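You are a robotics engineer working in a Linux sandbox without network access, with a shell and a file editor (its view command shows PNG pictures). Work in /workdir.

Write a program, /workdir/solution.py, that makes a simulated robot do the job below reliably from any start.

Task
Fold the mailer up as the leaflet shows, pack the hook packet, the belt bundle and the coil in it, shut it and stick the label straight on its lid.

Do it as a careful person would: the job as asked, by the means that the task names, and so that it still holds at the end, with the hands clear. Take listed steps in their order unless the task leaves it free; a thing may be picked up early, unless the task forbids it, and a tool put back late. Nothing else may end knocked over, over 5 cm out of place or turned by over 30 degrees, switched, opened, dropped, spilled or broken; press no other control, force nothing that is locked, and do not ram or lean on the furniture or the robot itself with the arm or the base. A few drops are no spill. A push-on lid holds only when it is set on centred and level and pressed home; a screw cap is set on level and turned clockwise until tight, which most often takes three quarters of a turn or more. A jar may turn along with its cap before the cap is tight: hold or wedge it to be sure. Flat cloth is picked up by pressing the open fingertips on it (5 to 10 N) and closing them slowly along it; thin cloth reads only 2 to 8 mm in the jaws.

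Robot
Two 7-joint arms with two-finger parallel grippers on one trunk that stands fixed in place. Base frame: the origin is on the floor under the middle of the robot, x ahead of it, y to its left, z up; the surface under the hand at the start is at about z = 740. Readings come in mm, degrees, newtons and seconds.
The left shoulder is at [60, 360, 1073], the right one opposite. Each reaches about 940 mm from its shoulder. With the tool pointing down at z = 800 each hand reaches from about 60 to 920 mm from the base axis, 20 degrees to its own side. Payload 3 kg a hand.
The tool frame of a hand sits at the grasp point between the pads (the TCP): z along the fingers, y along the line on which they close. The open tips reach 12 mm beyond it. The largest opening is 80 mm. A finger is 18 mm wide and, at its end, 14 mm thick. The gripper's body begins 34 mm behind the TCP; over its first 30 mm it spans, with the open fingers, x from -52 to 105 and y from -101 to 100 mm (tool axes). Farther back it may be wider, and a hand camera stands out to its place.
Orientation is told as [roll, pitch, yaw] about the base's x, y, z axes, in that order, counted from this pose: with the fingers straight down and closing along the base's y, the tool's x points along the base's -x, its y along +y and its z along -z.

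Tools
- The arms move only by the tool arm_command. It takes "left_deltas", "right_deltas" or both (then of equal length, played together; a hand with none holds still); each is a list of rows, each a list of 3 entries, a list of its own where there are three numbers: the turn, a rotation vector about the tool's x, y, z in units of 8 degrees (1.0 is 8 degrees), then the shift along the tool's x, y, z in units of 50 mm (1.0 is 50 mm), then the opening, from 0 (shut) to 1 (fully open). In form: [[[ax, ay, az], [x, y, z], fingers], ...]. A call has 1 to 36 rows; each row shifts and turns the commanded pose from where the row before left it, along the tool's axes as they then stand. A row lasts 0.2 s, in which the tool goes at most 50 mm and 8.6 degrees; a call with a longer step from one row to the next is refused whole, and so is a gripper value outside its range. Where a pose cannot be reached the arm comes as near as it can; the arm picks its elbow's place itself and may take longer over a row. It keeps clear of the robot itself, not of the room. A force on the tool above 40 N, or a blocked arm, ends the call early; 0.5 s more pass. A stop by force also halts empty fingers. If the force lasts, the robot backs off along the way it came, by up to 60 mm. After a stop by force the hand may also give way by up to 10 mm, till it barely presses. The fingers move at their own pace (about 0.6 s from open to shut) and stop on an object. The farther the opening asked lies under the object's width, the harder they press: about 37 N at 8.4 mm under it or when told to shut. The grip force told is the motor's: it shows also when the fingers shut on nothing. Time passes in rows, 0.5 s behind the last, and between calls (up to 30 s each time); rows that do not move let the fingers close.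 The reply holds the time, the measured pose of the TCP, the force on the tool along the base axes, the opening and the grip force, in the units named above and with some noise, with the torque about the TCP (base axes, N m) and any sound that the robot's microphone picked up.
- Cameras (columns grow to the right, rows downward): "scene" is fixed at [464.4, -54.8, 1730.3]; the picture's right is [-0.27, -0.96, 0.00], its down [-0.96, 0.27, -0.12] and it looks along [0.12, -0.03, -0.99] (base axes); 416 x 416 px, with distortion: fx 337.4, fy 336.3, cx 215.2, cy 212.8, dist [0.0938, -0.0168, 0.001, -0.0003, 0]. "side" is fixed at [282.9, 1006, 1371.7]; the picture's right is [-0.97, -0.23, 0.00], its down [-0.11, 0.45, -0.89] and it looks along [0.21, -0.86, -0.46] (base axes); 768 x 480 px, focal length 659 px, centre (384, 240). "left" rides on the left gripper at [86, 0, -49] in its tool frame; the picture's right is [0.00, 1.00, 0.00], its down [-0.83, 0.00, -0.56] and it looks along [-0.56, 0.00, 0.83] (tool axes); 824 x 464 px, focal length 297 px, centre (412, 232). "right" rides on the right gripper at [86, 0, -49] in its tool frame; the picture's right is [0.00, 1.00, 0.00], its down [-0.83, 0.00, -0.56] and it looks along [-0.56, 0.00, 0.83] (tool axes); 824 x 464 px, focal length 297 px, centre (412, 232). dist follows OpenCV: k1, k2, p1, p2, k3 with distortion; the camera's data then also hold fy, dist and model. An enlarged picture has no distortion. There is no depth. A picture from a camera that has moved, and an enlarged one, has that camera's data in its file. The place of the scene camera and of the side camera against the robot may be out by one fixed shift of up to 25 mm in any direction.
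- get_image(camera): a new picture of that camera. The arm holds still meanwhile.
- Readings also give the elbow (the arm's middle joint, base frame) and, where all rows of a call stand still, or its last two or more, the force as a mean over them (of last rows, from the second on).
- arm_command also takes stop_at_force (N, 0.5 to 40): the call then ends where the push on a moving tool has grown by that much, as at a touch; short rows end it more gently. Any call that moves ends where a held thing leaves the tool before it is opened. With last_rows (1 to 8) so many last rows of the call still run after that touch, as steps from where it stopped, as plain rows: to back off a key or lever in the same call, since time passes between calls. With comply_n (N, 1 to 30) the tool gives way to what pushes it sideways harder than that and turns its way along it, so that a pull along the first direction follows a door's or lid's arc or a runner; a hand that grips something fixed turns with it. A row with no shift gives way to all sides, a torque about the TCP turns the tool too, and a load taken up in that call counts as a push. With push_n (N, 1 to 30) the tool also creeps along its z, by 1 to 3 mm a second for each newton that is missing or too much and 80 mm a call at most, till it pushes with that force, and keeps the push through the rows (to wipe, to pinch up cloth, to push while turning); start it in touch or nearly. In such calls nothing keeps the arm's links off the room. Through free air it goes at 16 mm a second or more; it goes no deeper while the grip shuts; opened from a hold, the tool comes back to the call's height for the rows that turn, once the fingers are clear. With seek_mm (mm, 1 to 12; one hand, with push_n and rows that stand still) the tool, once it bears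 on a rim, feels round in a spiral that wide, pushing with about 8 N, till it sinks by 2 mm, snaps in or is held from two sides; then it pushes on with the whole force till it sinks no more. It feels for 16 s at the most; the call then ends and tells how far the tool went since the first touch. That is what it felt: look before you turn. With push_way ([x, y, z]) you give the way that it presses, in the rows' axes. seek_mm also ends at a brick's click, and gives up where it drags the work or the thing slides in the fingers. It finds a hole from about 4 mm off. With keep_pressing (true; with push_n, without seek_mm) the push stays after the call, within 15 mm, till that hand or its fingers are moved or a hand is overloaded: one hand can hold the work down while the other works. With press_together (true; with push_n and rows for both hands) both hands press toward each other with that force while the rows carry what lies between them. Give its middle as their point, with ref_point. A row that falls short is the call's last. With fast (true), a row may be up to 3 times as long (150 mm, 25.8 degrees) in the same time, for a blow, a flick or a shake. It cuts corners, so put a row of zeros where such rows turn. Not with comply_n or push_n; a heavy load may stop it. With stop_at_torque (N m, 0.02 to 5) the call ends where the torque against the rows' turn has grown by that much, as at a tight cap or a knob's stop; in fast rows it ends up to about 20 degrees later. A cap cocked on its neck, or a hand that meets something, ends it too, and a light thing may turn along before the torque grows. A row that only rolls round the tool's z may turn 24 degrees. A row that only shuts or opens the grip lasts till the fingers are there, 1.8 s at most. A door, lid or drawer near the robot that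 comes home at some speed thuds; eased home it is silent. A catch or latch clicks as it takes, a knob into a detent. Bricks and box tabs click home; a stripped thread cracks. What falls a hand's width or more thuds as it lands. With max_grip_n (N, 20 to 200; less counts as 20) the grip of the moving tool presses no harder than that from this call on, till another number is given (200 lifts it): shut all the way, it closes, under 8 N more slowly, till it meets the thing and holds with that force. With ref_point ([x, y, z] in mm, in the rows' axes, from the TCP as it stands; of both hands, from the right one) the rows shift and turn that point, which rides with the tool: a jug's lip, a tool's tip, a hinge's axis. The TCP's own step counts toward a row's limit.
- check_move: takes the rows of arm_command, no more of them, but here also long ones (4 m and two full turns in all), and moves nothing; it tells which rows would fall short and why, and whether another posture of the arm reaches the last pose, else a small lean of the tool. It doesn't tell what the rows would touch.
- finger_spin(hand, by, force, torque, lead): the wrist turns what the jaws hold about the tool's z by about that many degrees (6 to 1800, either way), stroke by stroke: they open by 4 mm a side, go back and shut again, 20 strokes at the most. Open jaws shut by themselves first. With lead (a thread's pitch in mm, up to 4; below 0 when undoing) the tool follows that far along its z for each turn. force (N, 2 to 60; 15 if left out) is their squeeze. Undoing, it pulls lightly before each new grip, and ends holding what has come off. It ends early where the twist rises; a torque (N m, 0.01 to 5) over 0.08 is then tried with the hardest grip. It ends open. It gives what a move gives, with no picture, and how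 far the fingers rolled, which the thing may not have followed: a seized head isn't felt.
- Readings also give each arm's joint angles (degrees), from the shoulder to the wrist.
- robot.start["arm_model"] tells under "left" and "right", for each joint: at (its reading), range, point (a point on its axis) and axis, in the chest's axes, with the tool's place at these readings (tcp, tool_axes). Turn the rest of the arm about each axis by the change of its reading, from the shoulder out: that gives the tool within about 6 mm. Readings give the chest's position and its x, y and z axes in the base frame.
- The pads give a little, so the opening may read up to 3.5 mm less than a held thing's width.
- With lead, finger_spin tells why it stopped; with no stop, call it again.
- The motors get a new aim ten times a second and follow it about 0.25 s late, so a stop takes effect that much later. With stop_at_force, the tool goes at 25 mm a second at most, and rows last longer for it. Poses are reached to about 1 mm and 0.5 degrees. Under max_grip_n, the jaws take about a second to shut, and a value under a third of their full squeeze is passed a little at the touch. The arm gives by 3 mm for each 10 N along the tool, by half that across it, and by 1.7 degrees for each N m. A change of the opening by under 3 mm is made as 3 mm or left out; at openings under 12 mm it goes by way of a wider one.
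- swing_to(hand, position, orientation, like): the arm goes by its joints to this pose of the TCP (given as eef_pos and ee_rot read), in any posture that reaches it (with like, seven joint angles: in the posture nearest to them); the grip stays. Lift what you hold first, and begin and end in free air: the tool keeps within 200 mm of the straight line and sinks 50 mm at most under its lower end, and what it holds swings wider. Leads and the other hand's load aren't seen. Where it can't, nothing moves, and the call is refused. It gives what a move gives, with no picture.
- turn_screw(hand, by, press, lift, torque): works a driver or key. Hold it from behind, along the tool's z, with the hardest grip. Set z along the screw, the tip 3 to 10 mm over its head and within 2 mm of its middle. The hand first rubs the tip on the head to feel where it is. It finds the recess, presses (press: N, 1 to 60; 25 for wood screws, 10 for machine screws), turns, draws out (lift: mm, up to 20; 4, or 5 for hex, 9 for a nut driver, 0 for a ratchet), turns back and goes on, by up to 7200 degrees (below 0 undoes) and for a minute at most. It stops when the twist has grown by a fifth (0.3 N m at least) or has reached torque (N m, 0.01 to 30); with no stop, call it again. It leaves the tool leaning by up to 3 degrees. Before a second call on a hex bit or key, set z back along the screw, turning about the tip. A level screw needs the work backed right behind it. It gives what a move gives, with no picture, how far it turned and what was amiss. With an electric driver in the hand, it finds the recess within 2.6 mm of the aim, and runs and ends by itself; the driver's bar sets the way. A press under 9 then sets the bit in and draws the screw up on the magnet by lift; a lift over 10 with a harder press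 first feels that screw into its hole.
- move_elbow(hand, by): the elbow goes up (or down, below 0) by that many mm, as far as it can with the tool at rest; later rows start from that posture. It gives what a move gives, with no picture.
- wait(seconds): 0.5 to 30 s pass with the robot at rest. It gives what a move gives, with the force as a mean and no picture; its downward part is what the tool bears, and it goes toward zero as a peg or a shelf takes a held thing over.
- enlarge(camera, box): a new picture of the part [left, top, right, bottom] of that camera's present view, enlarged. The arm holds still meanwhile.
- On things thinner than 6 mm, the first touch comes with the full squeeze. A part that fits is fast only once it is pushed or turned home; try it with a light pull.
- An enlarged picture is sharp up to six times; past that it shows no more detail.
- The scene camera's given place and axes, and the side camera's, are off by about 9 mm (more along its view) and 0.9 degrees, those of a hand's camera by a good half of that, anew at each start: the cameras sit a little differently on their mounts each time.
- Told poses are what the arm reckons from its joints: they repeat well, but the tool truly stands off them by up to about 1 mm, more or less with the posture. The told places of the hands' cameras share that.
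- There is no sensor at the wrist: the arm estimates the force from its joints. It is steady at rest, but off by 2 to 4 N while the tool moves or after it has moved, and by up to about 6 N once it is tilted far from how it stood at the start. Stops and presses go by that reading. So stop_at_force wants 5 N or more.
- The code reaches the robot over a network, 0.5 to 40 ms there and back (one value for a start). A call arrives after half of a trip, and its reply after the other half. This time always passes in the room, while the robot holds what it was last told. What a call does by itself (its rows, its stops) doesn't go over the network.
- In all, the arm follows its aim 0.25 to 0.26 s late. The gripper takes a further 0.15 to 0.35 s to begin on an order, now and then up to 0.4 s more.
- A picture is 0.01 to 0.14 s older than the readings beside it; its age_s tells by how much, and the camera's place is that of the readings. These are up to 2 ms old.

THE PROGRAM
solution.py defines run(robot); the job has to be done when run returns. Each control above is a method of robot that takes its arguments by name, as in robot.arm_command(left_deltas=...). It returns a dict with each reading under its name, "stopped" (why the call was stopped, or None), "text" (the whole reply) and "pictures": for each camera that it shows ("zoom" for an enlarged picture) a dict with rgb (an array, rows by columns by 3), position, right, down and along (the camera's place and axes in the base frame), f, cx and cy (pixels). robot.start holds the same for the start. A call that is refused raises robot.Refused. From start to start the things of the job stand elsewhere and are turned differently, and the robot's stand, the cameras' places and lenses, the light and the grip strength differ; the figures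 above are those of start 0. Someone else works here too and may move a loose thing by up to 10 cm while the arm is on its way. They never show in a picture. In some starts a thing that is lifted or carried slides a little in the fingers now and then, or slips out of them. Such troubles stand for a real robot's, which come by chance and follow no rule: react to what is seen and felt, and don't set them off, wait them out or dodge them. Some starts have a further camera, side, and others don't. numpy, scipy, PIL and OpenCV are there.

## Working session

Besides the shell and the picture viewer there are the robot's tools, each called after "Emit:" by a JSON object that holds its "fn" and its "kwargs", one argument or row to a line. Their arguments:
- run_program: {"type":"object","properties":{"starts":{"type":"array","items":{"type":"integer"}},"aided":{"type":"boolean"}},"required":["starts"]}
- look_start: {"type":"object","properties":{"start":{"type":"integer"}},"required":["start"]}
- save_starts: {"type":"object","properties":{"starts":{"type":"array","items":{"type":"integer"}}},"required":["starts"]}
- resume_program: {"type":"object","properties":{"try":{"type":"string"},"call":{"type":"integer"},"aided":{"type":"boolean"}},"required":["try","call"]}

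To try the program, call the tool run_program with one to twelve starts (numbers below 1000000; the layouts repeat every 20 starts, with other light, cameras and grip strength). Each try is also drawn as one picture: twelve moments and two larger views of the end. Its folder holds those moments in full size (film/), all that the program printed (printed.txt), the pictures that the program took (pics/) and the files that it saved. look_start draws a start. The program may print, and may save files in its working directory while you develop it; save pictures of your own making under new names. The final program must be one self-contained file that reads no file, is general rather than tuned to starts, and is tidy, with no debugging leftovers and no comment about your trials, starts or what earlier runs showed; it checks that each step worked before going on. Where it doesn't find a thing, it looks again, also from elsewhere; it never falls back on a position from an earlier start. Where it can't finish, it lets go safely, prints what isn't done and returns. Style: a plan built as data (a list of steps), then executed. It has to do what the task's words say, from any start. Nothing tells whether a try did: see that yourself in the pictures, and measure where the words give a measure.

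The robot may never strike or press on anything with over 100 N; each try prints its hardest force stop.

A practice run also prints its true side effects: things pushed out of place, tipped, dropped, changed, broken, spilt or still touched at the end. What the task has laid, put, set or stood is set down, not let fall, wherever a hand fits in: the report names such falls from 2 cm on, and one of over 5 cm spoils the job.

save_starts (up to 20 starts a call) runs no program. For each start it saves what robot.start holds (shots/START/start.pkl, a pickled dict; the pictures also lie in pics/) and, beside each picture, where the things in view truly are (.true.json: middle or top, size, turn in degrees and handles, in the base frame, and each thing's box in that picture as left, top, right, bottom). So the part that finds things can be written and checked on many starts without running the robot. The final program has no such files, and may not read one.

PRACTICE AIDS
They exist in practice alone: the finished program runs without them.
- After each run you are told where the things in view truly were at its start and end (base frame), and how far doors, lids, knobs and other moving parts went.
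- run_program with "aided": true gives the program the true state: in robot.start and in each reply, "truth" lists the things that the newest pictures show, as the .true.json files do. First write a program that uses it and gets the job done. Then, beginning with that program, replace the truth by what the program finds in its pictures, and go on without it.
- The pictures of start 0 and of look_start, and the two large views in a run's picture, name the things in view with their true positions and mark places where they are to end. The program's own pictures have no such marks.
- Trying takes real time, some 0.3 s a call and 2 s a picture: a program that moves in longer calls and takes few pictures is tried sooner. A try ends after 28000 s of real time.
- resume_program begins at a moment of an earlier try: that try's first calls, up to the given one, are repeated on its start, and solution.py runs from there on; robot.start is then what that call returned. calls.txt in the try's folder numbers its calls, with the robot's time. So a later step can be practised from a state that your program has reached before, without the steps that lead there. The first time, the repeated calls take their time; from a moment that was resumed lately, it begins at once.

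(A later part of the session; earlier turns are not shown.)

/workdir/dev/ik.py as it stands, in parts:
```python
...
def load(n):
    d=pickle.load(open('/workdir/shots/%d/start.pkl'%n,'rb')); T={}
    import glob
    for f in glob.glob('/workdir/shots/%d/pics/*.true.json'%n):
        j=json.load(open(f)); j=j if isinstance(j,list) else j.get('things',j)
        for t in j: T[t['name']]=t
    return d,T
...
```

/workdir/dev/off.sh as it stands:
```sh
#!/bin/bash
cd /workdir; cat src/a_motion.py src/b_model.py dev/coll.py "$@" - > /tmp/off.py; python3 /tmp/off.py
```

```bash
cd /workdir; for r in 036 037 040 046 047 048 050 060 062 063 065 066 067 069 070; do echo "#### $r"; awk '/^def exp/{f=1} f' runs/${r}_start0/solution.py | head -40; done
```

```text
#### 036
def exp(a):
    F=Frame(458,-29,740.4,-101.7)
    # shift to canonical by caging
    T=lambda F,s,d,z: F.way((s*(150+14+d),s*(55.5+9+d),z),tool(-90),0)
    a.travel({s:[T(F,s,8,110)] for s in HANDS})
    a.travel({s:[T(F,s,8,5)] for s in HANDS})
    a.work({s:[T(F,s,6,.6),T(F,s,0,.6)] for s in HANDS}); st(a,'cage',0,F)
    G=Frame(475,0,740.4,-90)
    a.work({s:[replace(T(G,s,0,.6),rows=6)] for s in HANDS}); st(a,'moved',0,G)
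    a.travel({s:[T(G,s,5,1),T(G,s,5,120)] for s in HANDS}); st(a,'up')
    prise(a,G)
#### 037
def exp(a):
    G=Frame(475,0,740.4,-90.7)
    prise(a,G)
#### 040
def exp(a):
    prise(a,Frame.level(475,0,740.4,-90.7))
    backwall(a,trueF(a))
#### 046
def exp(a):
    F=Frame.level(476,3,740.4,-92)
    a.gap[R]=0
    backwall(a,F); F=trueF(a)
    a.travel({L:[holder(F,L,80,60,70)]}); a.travel({L:[holder(F,L,80,60)]}); a.work({L:[holder(F,L,80,20,rows=3),holder(F,L,80,0,rows=5)]})
    a.work({L:[holder(Frame(F.origin-[0,0,6],F.axes),L,90,rows=5)]}); st(a,'holds',L,F); print(len(a.last['text']))
#### 047
def exp(a):
    F=Frame.level(466,3,740.4,-92); a.gap[L]=0
    def B(G,b,l,w,gap,back=0,rows=1,bias=1.6):
        p,ax=pinch(('wing',L),(-129,185),-25,-115,{'back':b,'lid':l,('wing',L):w})
        return G.way(p-bias*np.array([0,*ray(b)]),ax,gap,at=(0,0,TIP+back),rows=rows)
    a.work({L:[B(F,139,-58,0,0)]}); st(a,'139',L,F); print([ (n,t['centre']) for n,t in truth(a).items() if 'ear' in n or 'lid' in n])
    a.work({L:[B(F,146,-60,0,0,rows=3)]}); st(a,'146',L,F)
    a.work({L:[B(F,152,-62,0,0,rows=3)]}); st(a,'152',L,F)
    a.wait(8)
    for q in [(120,-42,0),(100,-32,0),(86,-24,0)]: a.work({L:[B(F,*q,0,rows=3,bias=0)]}); st(a,q,L)
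    a.work({L:[B(F,86,-24,0,30,rows=5)]}); st(a,'open'); a.travel({L:[B(F,86,-24,0,30,60)]}); st(a,'out')
    a.travel({L:[F.way((-230,-20,220),tool(180),60)]}); st(a,'away')
    a.travel({R:[F.way((215,0,40),tool(0),66)]}); st(a,'free'); a.wait(2); st(a); a.wait(5); st(a)
    zoom(a,'side','c',F.point((0,30,80)),200)
#### 048
def exp(a):
    F=Frame.level(470.5,6,740.4,-90)
    a.travel({L:[holder(F,L,76,60,70)],R:[F.way((230,-50,180),tool(-90),0)]}); a.travel({L:[holder(F,L,76,60)]}); a.work({L:[holder(F,L,76,20,rows=3),holder(F,L,76,0,rows=5)]}); st(a,'pinch',L,F)
    a.work({L:[holder(Frame(F.origin-[0,0,7],F.axes),L,90,rows=5)]}); st(a,'holds',L,F)
    ears(a,F,R)
#### 050
def exp(a):
    F=Frame.level(471,5.5,740.4,-90); a.gap[L]=0; a.aim[L]=(a.aim[L][0]-[0,0,4],a.aim[L][1])
    hookear(a,F,R); oneear(a,F,R,1); joints(a); sidewall(a,F,R); joints(a)
#### 060
def exp(a):
    F=Frame.level(471.5,6,740.4,-89.8); a.gap[L]=0
    a.work({L:[holder(F,L,gap=30,u=78,rows=4)]}); a.travel({L:[holder(F,L,gap=30,back=90,u=78),F.way((-230,-30,160),tool(-90),0)]}); st(a,'free')
    grabfront(a,F,R); joints(a)
    oneear(a,F,L,-1); hookear(a,F,L); oneear(a,F,L,1); sidewall(a,F,L); joints(a); lock(a,F,L)
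    a.travel({L:[F.way((-250,-30,200),tool(-90),60)],R:[holder(F,R,gap=20,back=90),F.way((250,-30,200),tool(-90),60)]}); st(a,'done')
    zoom(a,'scene','a',F.point((0,30,40)),200); zoom(a,'side','b',F.point((0,30,80)),200)
    for n in ('hook packet','belt bundle','coil'): zoom(a,'side',n[0]+n[1],np.array(truth(a)[n]['centre']),45); print(truth(a)[n])
#### 062
def exp(a):
    global ITEMS
    ITEMS=truth(a); F=Frame.level(472,5,740.4,-90)
    pack(a,F,'belt bundle',46.5); pack(a,F,'coil',-46.5); pack(a,F,'hook packet',0)
    a.travel({L:[F.way((-250,-30,200),tool(-90),0)]}); zoom(a,'scene','a',F.point((0,30,40)),150)
    F=trueF(a); grabfront(a,F,R); wing(a,F,L,-32)
    zoom(a,'side','b',F.point((0,30,80)),200)
#### 063
def exp(a):
    F=Frame.level(474,5,740.4,-89.4); a.gap[R]=0
    a.work({R:[holder(F,R,gap=30,rows=4)]}); a.travel({R:[holder(F,R,gap=30,back=90),F.way((260,-30,200),tool(0),0)]}); st(a,'free'); F=trueF(a)
    a.travel({L:[F.way((-200,-80,200),tool(-90),40)]}); grabside(a,F,L); wing(a,F,R,-33); flap(a,F,R); shut(a,F,R)
#### 065
def exp(a):
    F=Frame.level(474.3,4.5,740.4,-89.4); a.gap[L]=0; a.aim[L]=(a.aim[L][0]-[0,0,5],a.aim[L][1])
    flap(a,F,R,-19); shut(a,F,R)
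#### 066
def exp(a):
    F=Frame.level(474,5,740.4,-89.4); a.gap[R]=0; a.aim[R]=(a.aim[R][0]-[0,0,5],a.aim[R][1])
    wing(a,F,L,-32); joints(a); home(a,L,F.way((-240,-30,230),tool(-90)))
    a.work({R:[holder(F,R,gap=30,rows=4)]}); a.travel({R:[holder(F,R,gap=30,back=90),F.way((260,-30,200),tool(0),0)]}); st(a,'free'); F=trueF(a)
    a.travel({L:[F.way((-200,-80,200),tool(-90),40)]}); grabside(a,F,L); wing(a,F,R,-22); flap(a,F,R,-19); shut(a,F,R)
#### 067
def exp(a):
    F=Frame.level(476,4,740.4,-89.4); s=R; a.gap[R]=38; K=lambda *q,**k: fork(F,s,*q,**k)
    for l in (60,66): a.work({s:[K(l,120,38)]}); st(a,l,s,F)
    a.work({s:[heel(F,s,66,48,24,rows=4)]}); st(a,'opened',s)
    a.work({s:[heel(F,s,69,78,8,rows=4)]}); st(a,'opened',s)
    for l in (78,86,92,95): a.work({s:[heel(F,s,l,78,0)]}); st(a,l,s,F)
    a.wait(10); a.travel({s:[F.way((s*52,-55,160),tool(90-90*s),78)]}); st(a,'shut',s); a.wait(10); st(a,'later'); zoom(a,'side','x',F.point((0,0,50)),130)
    T=Frame.level(618,-351,815,-90)
    a.travel({R:[T.way((0,-60,120),tool(90),80)]}); snap(a,'right','l1'); zoom(a,'side','l2',T.point((0,0,-20)),90); print(truth(a)['label'],truth(a)['label feeder'])
    a.travel({R:[T.way((-150,-20,120),tool(90),80),T.way((-130,-30,10),tool(180,60,180)@about_z(180),80)]}); snap(a,'right','l3')
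#### 069
def exp(a):
    T=Frame.level(618,-351,815,-90); F=Frame.level(472,2,740.4,-91.7)
    peel(a,T); lay(a,F)
#### 070
def exp(a):
    F=Frame.level(472,2,740.4,-91.7); free=76; a.gap[R]=0
    P=lambda d,h,lean,gap=0,rows=3: rear(F,46.5-d*free/78,72+h,lean,gap,rows,u=20)
    a.work({R:[P(70.8,20,30),P(71.7,14,12),P(72.5,10,-6)]}); lab(a,'upright'); zoom(a,'side','a',F.point((20,0,90)),50)
    a.work({R:[P(72.5,10,-6,g,2) for g in (8,16,24)]+[Way(rows=2)]}); lab(a,'open')
    a.work({R:[front(F,0,72+1,-6,24,4),front(F,0,72-4,-6,24,4)]}); lab(a,'press'); zoom(a,'side','b',F.point((20,0,90)),50)
    for g in (32,40,48,60):
        a.work({R:[front(F,0,72-4,-6,g-4,2),front(F,0,72-4,-6,g,2)]}); lab(a,g); zoom(a,'side','c%d'%g,F.point((20,0,90)),50)
    a.travel({R:[front(F,0,120,-6,60)]}); lab(a,'up'); zoom(a,'side','d',F.point((20,0,90)),50)
    for v in (-32,-11,13,35):
        D=lambda z,rows=1: F.way((20,v,z),tool(-90),20,rows=rows)
        a.travel({R:[D(80)]}); a.work({R:[D(73,3),D(68,4)]}); lab(a,v); a.work({R:[D(80)]})
    a.travel({R:[F.way((20,-30,170),tool(90),80)]}); lab(a,'done'); snap(a,'right','e'); zoom(a,'side','f',F.point((20,0,70)),50); st(a)
```

```bash
cd /workdir; for r in 037 040 047 060; do echo "#### $r"; cat runs/${r}_start0/printed.txt | cut -c1-220 | tail -50; done
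```

```text
#### 037
 15.3 down F[0, 0, 0] w29.9 tip[59.2, -138.2, 0.0] err[0.2, 0.3, 0.5] F[-1, -1, 0] w0.0 tip[106.3, 237.1, 0.9] err[0.3, 0.3, -0.0] > [475, 0, 742] -91.0  
 16.8 touch F[-7, 2, 2] w29.9 tip[57.6, -133.4, 0.0] err[-0.8, -2.6, 0.3] F[6, 1, 1] w0.0 tip[107.5, 230.6, 1.8] err[1.5, 2.7, 0.9] > [478, 0, 742] -91.0  
 17.9 step F[-6, 1, 0] w29.9 tip[58.2, -132.7, 19.8] err[-0.2, -2.6, -0.2] > [478, -1, 750] -91.0 5 bw=2 lid=2
 19.5 step F[-6, 2, -1] w29.9 tip[58.9, -132.2, 12.1] err[0.4, -2.1, -0.4] > [477, -2, 751] -91.0 5 bw=2 lid=2
 20.8 step F[-8, 0, 0] w29.9 tip[61.0, -129.2, 12.6] err[0.7, -3.5, 0.0] > [478, -2, 750] -91.0 5 bw=3 lid=3
 21.9 step F[-10, 0, 1] w29.7 tip[63.0, -134.0, 12.1] err[1.2, -4.8, -0.5] > [480, -1, 748] -91.0 6 bw=4 fw=2 lid=3
 23.3 step F[-12, 0, 1] w29.7 tip[62.5, -129.8, 22.9] err[0.6, -4.1, -0.1] > [482, 2, 756] -92.0 11 bw=8 fw=4 lid=4
 24.2 30 F[-18, 1, 3] w29.7 tip[62.6, -124.5, 21.9] err[1.1, -6.8, -0.1] > [485, 2, 752] -92.0 10 bw=10 fw=9 lid=2
 25.1 40 F[-20, 0, 4] w29.7 tip[62.6, -121.0, 28.8] err[1.1, -8.1, 0.1] > [486, 2, 752] -92.0 11 bw=11 fw=13 lid=2
 26.1 50 F[-7, 0, 2] w29.9 tip[62.8, -109.6, 37.4] err[1.2, -3.1, 0.3] > [480, 2, 744] -92.0 2 bw=2 fw=48
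 27.0 60 F[-6, 0, 0] w29.9 tip[62.0, -99.4, 44.4] err[0.4, -2.6, 0.5] > [479, 3, 743] -92.0 2 bw=2 fw=60
 27.9 66 F[-5, 0, 1] w29.9 tip[63.0, -91.9, 47.8] err[1.4, -1.4, 0.7] > [478, 3, 743] -92.0 2 bw=2 fw=68
 35.2 rest > [475, 4, 742] -92.0  fw=37
#### 040
 16.8 touch F[-7, 2, 2] w29.9 tip[58.0, -133.2, 0.0] err[-0.4, -2.3, 0.3] F[7, 1, 1] w0.0 tip[108.1, 230.6, 2.0] err[2.1, 2.7, 1.1] > [478, -1, 742] -91.0  
 24.4 30 F[-16, 0, 3] w29.7 tip[62.9, -124.6, 22.0] err[1.3, -6.9, 0.0] > [485, 2, 753] -92.0 11 bw=10 fw=8 lid=3
 25.3 40 F[-19, 0, 4] w29.7 tip[62.7, -120.8, 28.6] err[1.2, -7.9, -0.1] > [486, 2, 752] -92.0 11 bw=11 fw=12 lid=3
 26.3 50 F[-4, 0, 0] w29.9 tip[62.0, -107.9, 37.2] err[0.4, -1.4, 0.1] > [501, 3, 762] -92.0 13 bw=6 fw=3 lid=7
 27.2 60 F[-6, 0, 0] w29.9 tip[61.6, -99.7, 42.9] err[0.0, -2.3, 0.2] > [508, 3, 764] -92.0 15 bw=7 fw=3 lid=8
 28.1 70 F[-6, -1, 0] w29.9 tip[62.3, -89.1, 47.3] err[0.7, -1.9, 0.8] > [517, 3, 766] -91.0 16 bw=8 fw=4 lid=8
 29.0 78 F[-5, 0, 0] w29.9 tip[61.9, -80.1, 48.5] err[0.4, -1.5, 0.3] > [526, 4, 766] -91.0 16 bw=8 fw=4 lid=8
 30.0 84 F[-6, 0, 1] w29.9 tip[62.0, -73.9, 48.1] err[0.4, -2.0, -0.5] > [532, 4, 766] -91.0 16 bw=8 fw=4 lid=8
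 37.5 held F[-6, 0, 1] w29.9 tip[61.9, -73.8, 48.0] err[0.3, -1.9, -0.6] > [532, 4, 766] -91.0 16 bw=8 fw=4 lid=8
 41.2 rest > [530, 3, 742] -91.0  
 52.0 pre F[0, -1, 3] w80.0 tip[-186.5, 222.4, 107.7] err[-0.2, -0.7, -0.1] F[0, 1, -1] w59.6 tip[-40.3, -136.2, 99.8] err[-0.3, 0.1, 0.3] > [530, 3, 742] -91.0  
   J [[-10, 84, 36, 29, 18, 101, -12], [31, 19, 25, 136, -91, 39, 45]]
 53.3 in F[-1, 2, 1] w59.6 tip[-39.4, -84.5, 38.2] err[0.6, 0.4, -0.1] > [530, 3, 742] -91.0  
 56.2 pinch F[0, 2, 1] w0.0 tip[-39.4, -84.4, 38.2] err[0.6, 0.5, -0.1] > [530, 3, 742] -91.0  
 57.9 rolled F[0, 2, -1] w0.0 tip[-27.4, -85.2, 81.9] err[-0.1, -0.4, -0.2] > [530, 3, 742] -91.0  
 63.9 pinch F[0, -1, 2] w0.0 tip[-117.8, 186.3, 64.9] err[-0.6, 1.2, 0.3] F[-2, 1, 0] w0.0 tip[-26.5, -84.9, 82.0] err[0.8, -0.0, -0.1] > [530, 3, 742] -91.0  
 66.3 30 F[1, -1, 2] w0.0 tip[-126.0, 156.3, 78.3] err[-0.5, 0.9, 0.2] F[0, 2, 0] w0.0 tip[-39.6, -85.1, 37.9] err[0.4, -0.2, -0.4] > [530, 3, 742] -91.0  
 67.8 (45, 0, 12) F[0, 0, 2] w0.0 > [530, 3, 742] -91.0  
 69.4 (60, 0, 0) F[0, 0, 2] w0.0 > [530, 3, 742] -91.0  
 70.7 (75, 0, 0) F[1, 0, 2] w0.0 > [530, 3, 742] -91.0  
 72.0 (90, 0, 0) F[0, 0, 2] w0.0 > [530, 3, 742] -91.0  
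 73.2 (105, -10, 0) F[0, -1, 2] w0.0 > [530, 3, 742] -91.0  
 74.3 (120, -22, 0) F[1, 0, 2] w0.0 > [530, 3, 742] -91.0  
 75.4 (130, -33, 0) F[-1, 0, 3] w0.0 > [530, 3, 742] -91.0  
 76.5 (137, -40, 0) F[-1, -1, 3] w0.0 > [530, 3, 742] -91.0  
   J [[-59, 56, 68, 137, 45, 22, -142], [30, 31, 20, 127, -102, 39, 50]]
 90.2 back F[1, 0, 2] w0.0 tip[-129.4, 96.0, 122.6] err[-0.4, 0.8, -0.1] F[0, 2, 0] w0.0 tip[-39.4, -85.1, 38.0] err[0.6, -0.2, -0.3] > [530, 3, 742] -91.0  
 93.3 free > [530, 3, 742] -91.0  
#### 047
 98.5 139 F[1, -1, 12] w2.5 tip[-129.1, 12.7, 107.7] err[-0.1, -0.1, 0.7] BW~135 > [470, 6, 742] -90.0  lbe=-4 liw=4 llw=-2 low=2 lwt=4 rbe=-3
[('mailer left lid wing', [482.0, 124.0, 839.0]), ('mailer left back ear', [501.0, 130.0, 765.0]), ('mailer right back ear', [501.0, -118.0, 765.0]), ('mailer left front ear', [407.0, 130.0, 773.0]), ('mailer right front
 99.6 146 F[2, 0, 20] w2.5 tip[-129.9, 3.2, 103.6] err[-0.9, 0.7, 2.5] > [470, 6, 743] -90.0 1 lbe=-10 liw=5 low=2 lwt=5 rbe=-10 row=-3
100.8 152 F[2, 1, 26] w2.8 tip[-130.3, -4.7, 99.6] err[-1.3, 0.8, 4.4] > [470, 6, 744] -90.0 1 lbe=-19 liw=5 low=2 lwt=6 rbe=-19 riw=2 row=-5
110.4 (120, -42, 0) F[1, 2, 3] w2.5 > [470, 6, 742] -90.0  lbe=-16 llw=-2 low=2 lwt=4 lid=-44 rbe=-16
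111.5 (100, -32, 0) F[0, 2, 5] w2.5 > [471, 6, 741] -90.0  lbe=-16 llw=-2 low=2 lwt=4 lid=-34 rbe=-16
112.7 (86, -24, 0) F[-1, 4, 4] w2.5 > [471, 6, 741] -90.0  lbe=-16 llw=-2 low=2 lwt=4 lid=-27 rbe=-16
115.0 open > [471, 6, 742] -90.0  lbe=-16 llw=4 low=2 lwt=4 lid=-27 rbe=-16
118.2 out > [471, 6, 742] -90.0  lbe=-16 liw=4 llw=4 low=2 lwt=4 rbe=-16
121.2 away > [471, 6, 742] -90.0  bw=84 fw=74 liw=4 llw=4 rbe=-16
124.1 free > [471, 6, 743] -90.0 2 bw=83 fw=74 liw=3 llw=4 rbe=-16
126.7  > [471, 6, 743] -90.0 2 bw=83 fw=74 liw=3 llw=4 rbe=-16
132.2  > [471, 6, 743] -90.0 2 bw=83 fw=74 liw=3 llw=4 rbe=-16
#### 060
241.8 free > [472, 6, 741] -90.0  llw=4 rbe=90 rfe=90 riw=89 row=90 rwt=91
249.2 holding F[-5, -1, 19] w2.8 > [472, 6, 741] -90.0  bw=88 fw=90 llw=4 lid=-28 rbe=90 rfe=90 riw=89 row=90 rwt=91
   J [[13, -9, 5, 156, 1, 32, 17], [28, 19, 14, 145, 45, 10, -94]]
252.2 in F[0, 1, 0] w0.0 > [472, 6, 742] -90.0  fw=91 rbe=90 rfe=90 riw=89 row=90 rwt=91
254.3 ear100 F[-1, 2, 2] w0.0 > [473, 5, 742] -90.0  fw=91 lbe=-16 lfe=111 rbe=90 rfe=90 riw=89 row=90 rwt=91
256.1 ear158 F[1, 1, 1] w0.0 > [472, 6, 742] -89.0  fw=91 lbe=-16 lfe=161 rbe=90 rfe=90 riw=89 row=90 rwt=90
264.5 rest F[0, 0, 0] w0.0 > [472, 7, 742] -89.0  fw=91 lbe=-16 lfe=94 rfe=90 riw=89 row=90 rwt=90
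   J [[-29, 42, 43, 130, 66, 25, 32], [28, 19, 14, 145, 45, 9, -94]]
273.0 hooked F[0, 1, 1] w30.1 > [472, 6, 742] -90.0  fw=90 lbe=74 lfe=94 rfe=90 riw=89 row=90 rwt=90
275.7 let go > [472, 6, 742] -90.0  fw=90 lbe=37 llw=3 rbe=90 rfe=90 riw=89 row=90 rwt=90
281.4 in F[-1, 1, -2] w0.0 > [472, 6, 742] -90.0  fw=90 lbe=37 llw=3 rbe=90 rfe=90 riw=89 row=90 rwt=90
284.5 ear100 F[-2, 2, 0] w0.0 > [473, 6, 741] -90.0  fw=90 lbe=106 lfe=94 llw=3 rfe=90 riw=89 row=90 rwt=90
286.2 ear154 F[-2, 2, 0] w0.0 > [474, 5, 741] -90.0  bw=87 fw=90 lbe=152 lfe=94 rfe=90 riw=89 row=90 rwt=90
294.7 rest F[0, 1, 0] w0.0 > [473, 6, 742] -90.0  fw=90 lbe=90 lfe=94 rfe=90 riw=89 row=90 rwt=90
298.3 rolled F[-1, 2, -1] w2.8 > [471, 3, 776] -89.0 12 bw=88 fw=90 rbe=90 rfe=90 riw=89 row=90 rwt=90
300.8 under F[1, 5, 1] w69.5 > [471, 1, 774] -89.0 11 bw=88 fw=90 low=2 rbe=90 rfe=90 riw=89 row=90 rwt=90
302.9 back F[0, 4, 1] w69.5 F[-5, -7, 16] w2.8 > [471, 4, 741] -90.0  bw=88 fw=91 liw=13 low=22 lwt=14 rbe=90 rfe=90 riw=90 row=90 rwt=90
304.7 (158, 106, 13) F[0, 4, 2] w69.7 > [472, 4, 741] -90.0  fw=91 liw=12 llw=3 low=49 lwt=21 rbe=90 rfe=90 riw=90 row=90 rwt=90
306.4 (98, 118, 4) F[0, 2, 1] w69.7 > [472, 5, 741] -90.0  fw=91 liw=6 llw=3 low=85 lwt=13 rbe=90 rfe=90 riw=90 row=90 rwt=90
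308.7 (48, 70, 0) F[0, 1, 2] w69.7 > [472, 5, 741] -90.0  fw=90 lbe=90 lfe=94 liw=10 low=90 lwt=81 rfe=90 riw=90 row=90 rwt=90
310.0 (48, 55, 0) F[0, 0, 2] w69.7 > [472, 5, 741] -90.0  fw=90 lbe=90 lfe=94 liw=14 low=90 lwt=99 rfe=90 riw=90 row=90 rwt=90
   J [[25, 19, 6, 140, -6, 21, 37], [26, 19, 16, 145, 46, 9, -95]]
55  [1, -1, 2] 55.0 0.8 [90.4, 99.3, 29.0] [40.2 25.6] 6.0 
42  [0, -1, 2] 42.1 0.2 [90.3, 99.2, 45.1] [54.6 12.3] 6.0 
24  [-2, -4, 5] 24.6 1.6 [90.2, 99.0, 61.2] [72.   3.4] 6.0 
close  [1, 0, 4] 10.3 14.5 [90.3, 68.9, 108.7] [93.5  3. ] 6.0 
20  [-2, 0, 15] 9.4 10.4 [90.0, 82.7, 97.7] [96.6  1.4] 5.0 ['heard: click, click']
13  [-7, 4, 31] 9.4 11.2 [90.0, 89.7, 90.7] [96.5  0.5] 4.0 
open  [0, 0, 1] 20.5 0.0 [89.6, 89.6, 90.3] [95.9  0.6] 5.0 
326.0 locked F[0, 0, -1] w20.5 > [472, 5, 741] -90.0  fw=90 lbe=90 lfe=90 liw=90 low=90 lwt=89 rfe=90 riw=90 row=90 rwt=90
330.9 done > [472, 5, 741] -90.0  lfe=90 liw=90 llw=3 low=90 lwt=89 rfe=90 riw=90 row=90 rwt=90
{'name': 'hook packet', 'centre': [668.0, 170.0, 748.0], 'size': [70.0, 40.0, 16.0], 'yaw': 176.0, 'tilt': 0, 'foot_top_z': [740.0, 756.0]}
{'name': 'belt bundle', 'centre': [432.0, 285.0, 748.0], 'size': [54.0, 54.0, 17.0], 'yaw': 100.0, 'tilt': 0, 'foot_top_z': [740.0, 757.0]}
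{'name': 'coil', 'centre': [629.0, 254.0, 748.0], 'size': [52.0, 52.0, 16.0], 'yaw': -105.0, 'tilt': 0, 'foot_top_z': [740.0, 756.0]}
```

View /workdir/start0/pics/000_scene.png

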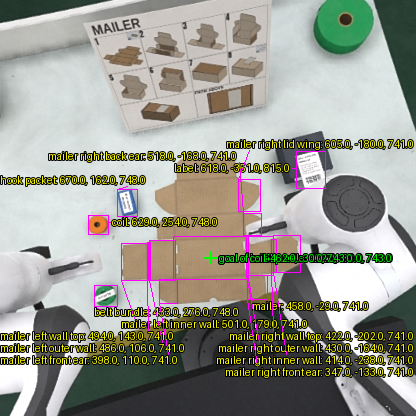

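View /workdir/dev/all0.png

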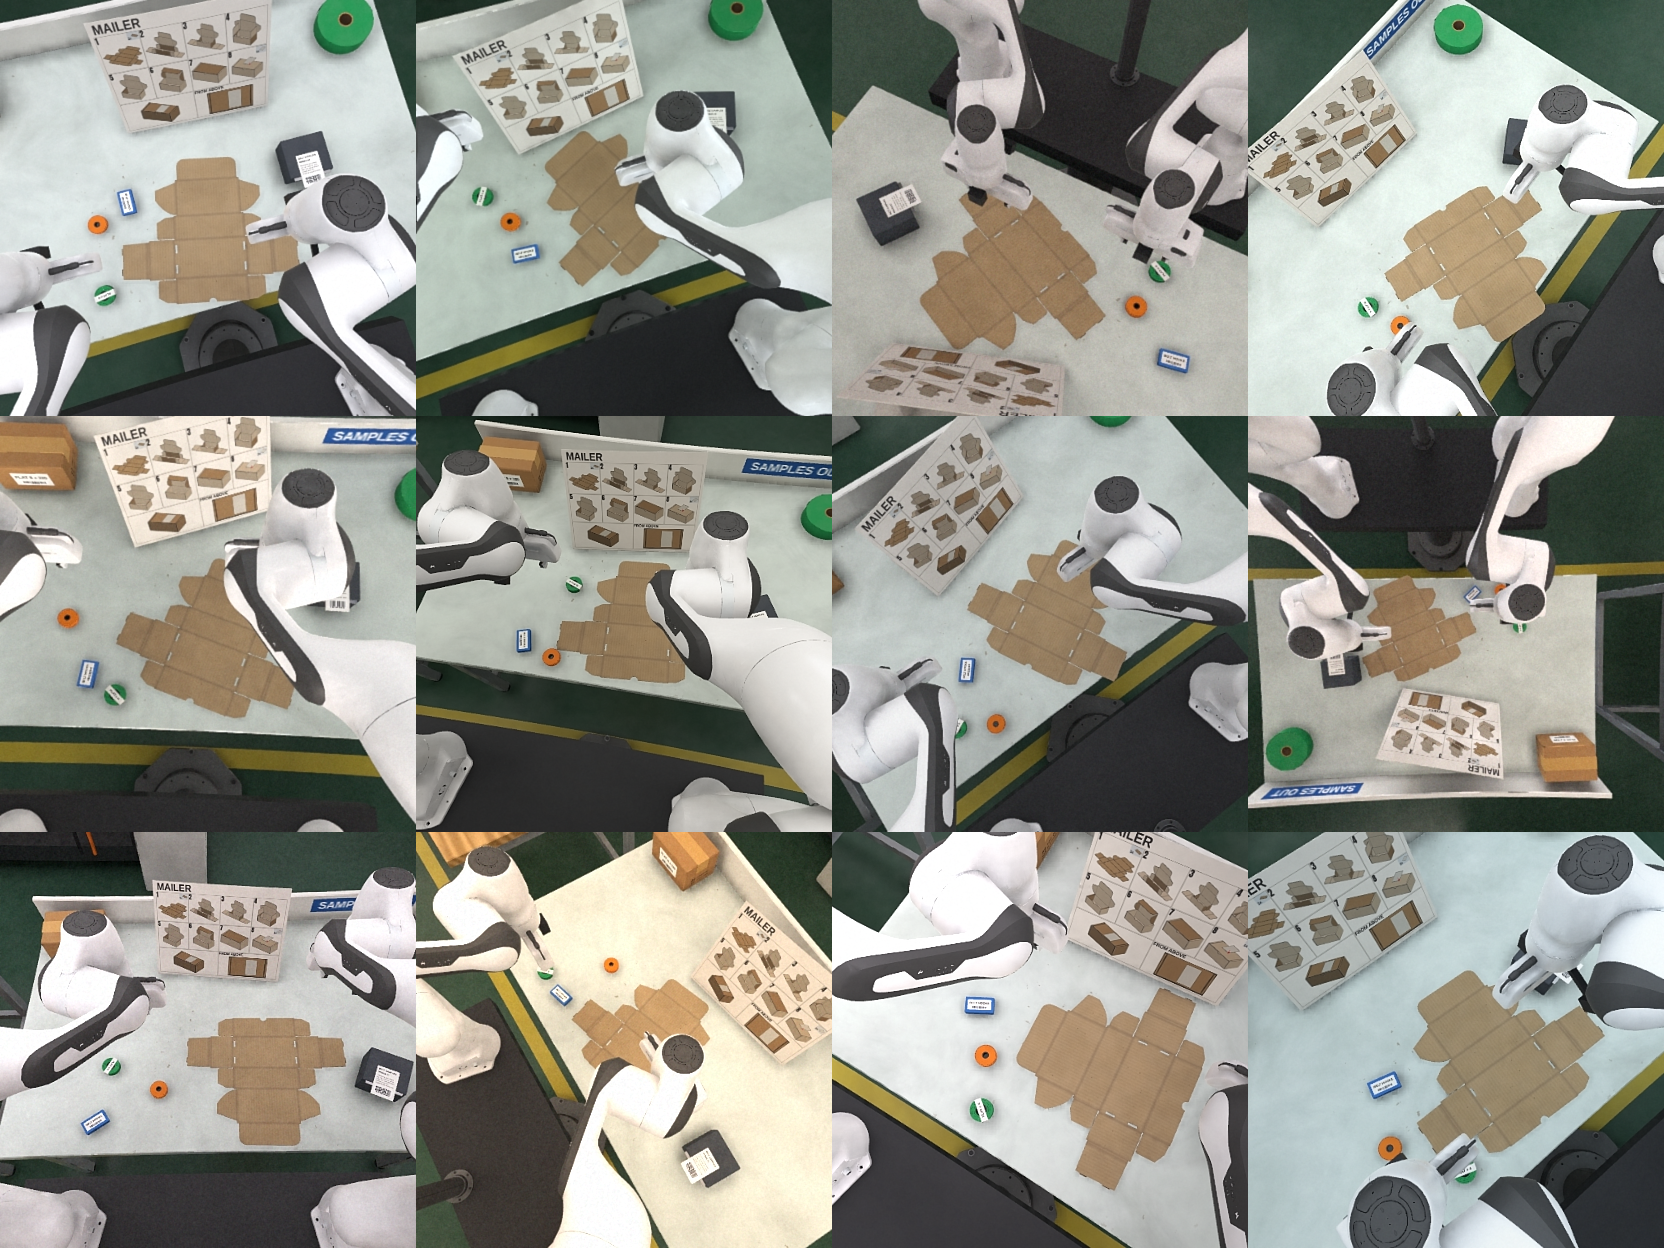

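```bash
cd /workdir; dev/off.sh dev/ik.py <<'E'
for n in range(20):
    d,T=load(n)
    f=lambda k: '%4d %4d %4d'%(*T[k]['centre'][:2],T[k]['yaw']) if k in T else '      ?       '
    print('%2d'%n,'M',f('mailer'),'| L',f('label'),'| F',f('label feeder'),'| P',f('hook packet'),'| B',f('belt bundle'),'| C',f('coil'), [k for k in T if not k.startswith('mailer') and k not in('label','label feeder','hook packet','belt bundle','coil')])
d,T=load(0)
print(d['arm_model']['left']['range'])
E
cat dev/top.py; sed -n '/^def prise/,/^def exp/p' runs/037_start0/solution.py | head -40; sed -n '/^def front/,/^def exp/p' runs/070_start0/solution.py | head; cat runs/072_start13/printed.txt; awk '/^def exp/{f=1} f' runs/072_start13/solution.py
```

```text
 0 M  458  -29 -102 | L  618 -351  -90 | F       ?        | P  670  162 -180 | B  433  276   98 | C  629  254 -105 []
 1 M  466 -123  -63 | L  628 -425 -108 | F       ?        | P  448  198  -96 | B  646  270  -29 | C  550  214   22 []
 2 M  483   18 -113 | L  527 -330 -123 | F       ?        | P  561  451  102 | B  370  338 -117 | C  482  321   93 []
 3 M  570  -25   71 | L  572 -390  -60 | F  605 -371  -60 | P  390  428  131 | B  669  289  164 | C  565  273   50 []
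 4 M  508  -65 -108 | L  683 -401  -91 | F  721 -402  -91 | P  455  245   -6 | B  403  168 -133 | C  605  316  142 []
 5 M  474 -111  -86 | L  549 -457  -66 | F  584 -442  -66 | P  418  236 -163 | B  637  129   68 | C  380  138  -50 []
 6 M  482  -62 -152 | L  484 -450  -63 | F  518 -433  -63 | P  523  196  -39 | B  402  309  -65 | C  346  213   23 []
 7 M  653  -46  113 | L  710 -361  -85 | F       ?        | P  442  184  -47 | B  582  383    8 | C  428  304  -32 []
 8 M  526 -182   89 | L  393 -500 -114 | F  427 -516 -114 | P  310  327  -56 | B  483  300  152 | C  404  148  119 []
 9 M  485   62  -72 | L  460 -316  -93 | F  498 -318  -93 | P  373  372  -75 | B  370  476  135 | C  577  380  -95 []
10 M  541 -161    5 | L  561 -391 -116 | F  595 -407 -116 | P  505  267  -61 | B  293  121   52 | C  406  184  161 []
11 M  454   48  -94 | L  586 -205  -79 | F  623 -198  -79 | P  637  293 -105 | B  368  273 -110 | C  513  370 -172 []
12 M  588  100  -68 | L  487 -352  -81 | F       ?        | P  556  401 -132 | B  451  482 -175 | C  659  426   76 []
13 M  554  147 -156 | L  577 -378 -102 | F  614 -386 -102 | P  368  350  -36 | B  297  188  166 | C  526  367 -145 []
14 M  604   -7  156 | L  431 -437 -127 | F  461 -461 -127 | P  704  199 -134 | B  597  343   29 | C  433  246   62 []
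15 M  463   67 -157 | L  587 -323 -126 | F       ?        | P  408  275  156 | B  312  233   -6 | C  306  413  140 []
16 M  545  -76  -48 | L  498 -383 -110 | F  534 -396 -110 | P  800  319 -174 | B  548  352  126 | C  490  163  -12 []
17 M  413  147 -130 | L  619 -325  -67 | F       ?        | P  489  439   76 | B  378  376  -79 | C  666  202 -170 []
18 M  564  -75 -127 | L  538 -451  -99 | F  576 -456  -99 | P  760  328   79 | B  558  346 -149 | C  645  243 -107 []
19 M  523 -183  -68 | L  535 -510  -81 | F  573 -504  -81 | P  551  221  -56 | B  562  104 -146 | C  437  148  -70 []
[[-164.0, 164.0], [-99.0, 99.0], [-164.0, 164.0], [6.0, 174.0], [-164.0, 164.0], [-33.0, 179.0], [-209.0, 119.0]]
import pickle,json,numpy as np,cv2
exec(open('/workdir/dev/lib0.py').read())
S=0.27; Y,X=np.meshgrid(np.arange(750,-750,-1/S),np.arange(1200,100,-1/S))
P=np.stack([X,Y,0*X+740],-1); o=[]
for s in range(20):
    c=pickle.load(open(f'shots/{s}/start.pkl','rb'))['pictures']['scene']; q=project(c,P).astype(np.float32)
    im=cv2.remap(c['rgb'],q[...,0],q[...,1],cv2.INTER_LINEAR)
    for x in range(200,1200,100): cv2.line(im,(0,int((1200-x)*S)),(8 if x%500 else 405,int((1200-x)*S)),(255,0,0))
    cv2.line(im,(int(750*S),0),(int(750*S),300),(255,0,0)); cv2.putText(im,str(s),(10,20),0,.6,(255,255,0),2)
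    o.append(im)
Image.fromarray(np.vstack([np.hstack(o[i:i+4]) for i in range(0,20,4)])).save('dev/t.png')
def prise(a,F,s=L,u=60):
    stop=lambda d,z: F.way((-s*106,222+d,z),tool(-90,12,-90),0,at=(9,0,TIP))
    def P(first,second,rows=1):
        (x1,z1),(x2,z2)=first,second; spread=44*s*-1
        axes=about_z(np.degrees(np.arctan((x2-x1)/spread)))@about_y(-np.degrees(np.arctan((z2-z1)/spread)))@tool(-90)
        return F.way((-s*u,-122+(x1+x2)/2,(z1+z2)/2),axes,30,at=(-9,0,TIP),rows=rows)
    a.travel({s:[P((-9,110),(-14,110))],-s:[stop(8,110)]})
    a.travel({s:[P((-7,5),(-12,5))],-s:[stop(8,5)]})
    a.work({s:[P((-5,-.5),(-10,-.5),5)],-s:[stop(6,-1)]}); st(a,'down',0,F)
    a.work({s:[P((4,-.3),(-4,-.3),5)],-s:[stop(-3,-1)]}); st(a,'touch',0,F)
    for q in [P((4.5,20),(-3,20),3),P((4.5,20),(-3,5),3),P((4.5,20),(6,5),3),P((-3,20),(6,5),3),P((0,24),(10,22),3)]:
        a.work({s:[q]}); st(a,'step',s,F)
    for t in (30,40,50,60,66):
        x,z=68*(1-np.cos(np.radians(t))),68*np.sin(np.radians(t))
        x+=np.interp(t,[30,50],[8,4]); z=max(22,z-15)
        a.work({s:[P((x-8,z),(x,z),2)]}); st(a,t,s,F)
    a.wait(4)
    a.travel({s:[P((0,30),(5,30)),P((-20,35),(-20,35)),P((-20,130),(-20,130))],-s:[Way(),stop(8,5),stop(8,130)]}); st(a,'rest')
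def exp(a):
def front(F,v,z,lean,gap,rows=2,u=20):
    ax=tool(0,lean,-90)
    return F.way((u,v,z),ax,gap,at=(0,np.sign(ax[1,1])*gap/2,TIP),rows=rows)
def exp(a):
[[9, -8, 12, 128, -10, 64, -64], [20, -8, 1, 128, -12, 65, -63]]
[[19, -13, 3, 140, -4, 44, -156], [29, -13, -7, 140, -7, 45, -154]]
[[6, -5, 13, 124, 4, 69, 17], [15, -4, 4, 124, 3, 69, 18]]
200 every row is in reach
180 right hand would fall short: row 8 (row 8: the arm would meet the robot's body; short by 11.0 mm and 0.0 degrees; no clear posture reaches the last pose from here)
150 right hand would fall short: row 5, 6, 7, 8 (row 5: the arm would meet the robot's body; short by 5.0 mm and 0.0 degrees; no clear posture reaches the last pose from here)
real 179.55674171447754 39.2003812789917 17.2 2
```

```bash
cd /workdir; python3 dev/top.py; awk '/^def run/{f=1} f' runs/072_start13/solution.py | tail -32; cat runs/072_start2/printed.txt
```

```text
def run(robot):
    t0=time.time(); robot=Rec(robot); a=Arms(robot); O=Frame.level(0,0,740.4,0)
    for f in [lambda s: lookout(O,(520,-s*130,0),-s*90,22,420), lambda s: lookout(O,(420,-s*190,0),0,25,400), lambda s: lookout(O,(620,-s*190,0),180,25,420)]:
        try: a.travel({s:[f(s)] for s in HANDS})
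        except Failed as e: print(e)
        print([a.read(s,'joint angles').round().astype(int).tolist() for s in HANDS])
        for s in HANDS: a.picture(HANDS[s])
    a.travel({-1:[O.way((400,420,200),tool(90))],1:[O.way((250,-60,150),tool(-90),0)]})
    for x in (200,180,150):
        d=a.aim[1][1].T@(O.point((x,-60,TIP+40))-a.aim[1][0])/50; e=a.aim[1][1].T@np.array([0,0,-10])/50
        print(x,robot.check_move(right_deltas=[[[0,0,0],d.tolist(),0]]+[[[0,0,0],e.tolist(),0]]*7)['text'][:300])
    print('real',t0%1000,time.time()-t0,a.last['time'],os.cpu_count())
[[17, -8, 4, 128, -12, 64, -63], [26, -8, -4, 128, -13, 65, -62]]
[[26, -13, -4, 140, -6, 45, -155], [34, -13, -12, 140, -8, 45, -153]]
[[13, -4, 6, 124, 4, 69, 18], [20, -4, -1, 124, 3, 69, 18]]
200 every row is in reach
180 right hand would fall short: row 8 (row 8: the arm would meet the robot's body; short by 10.0 mm and 0.0 degrees; no clear posture reaches the last pose from here; it does with the tool turned by [0.0, 15.0, 0.0] degrees about the base axes)
150 right hand would fall short: row 5, 6, 7, 8 (row 5: the arm would meet the robot's body; short by 4.0 mm and 0.0 degrees; no clear posture reaches the last pose from here)
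real 179.00074934959412 38.51147150993347 17.4 2
```

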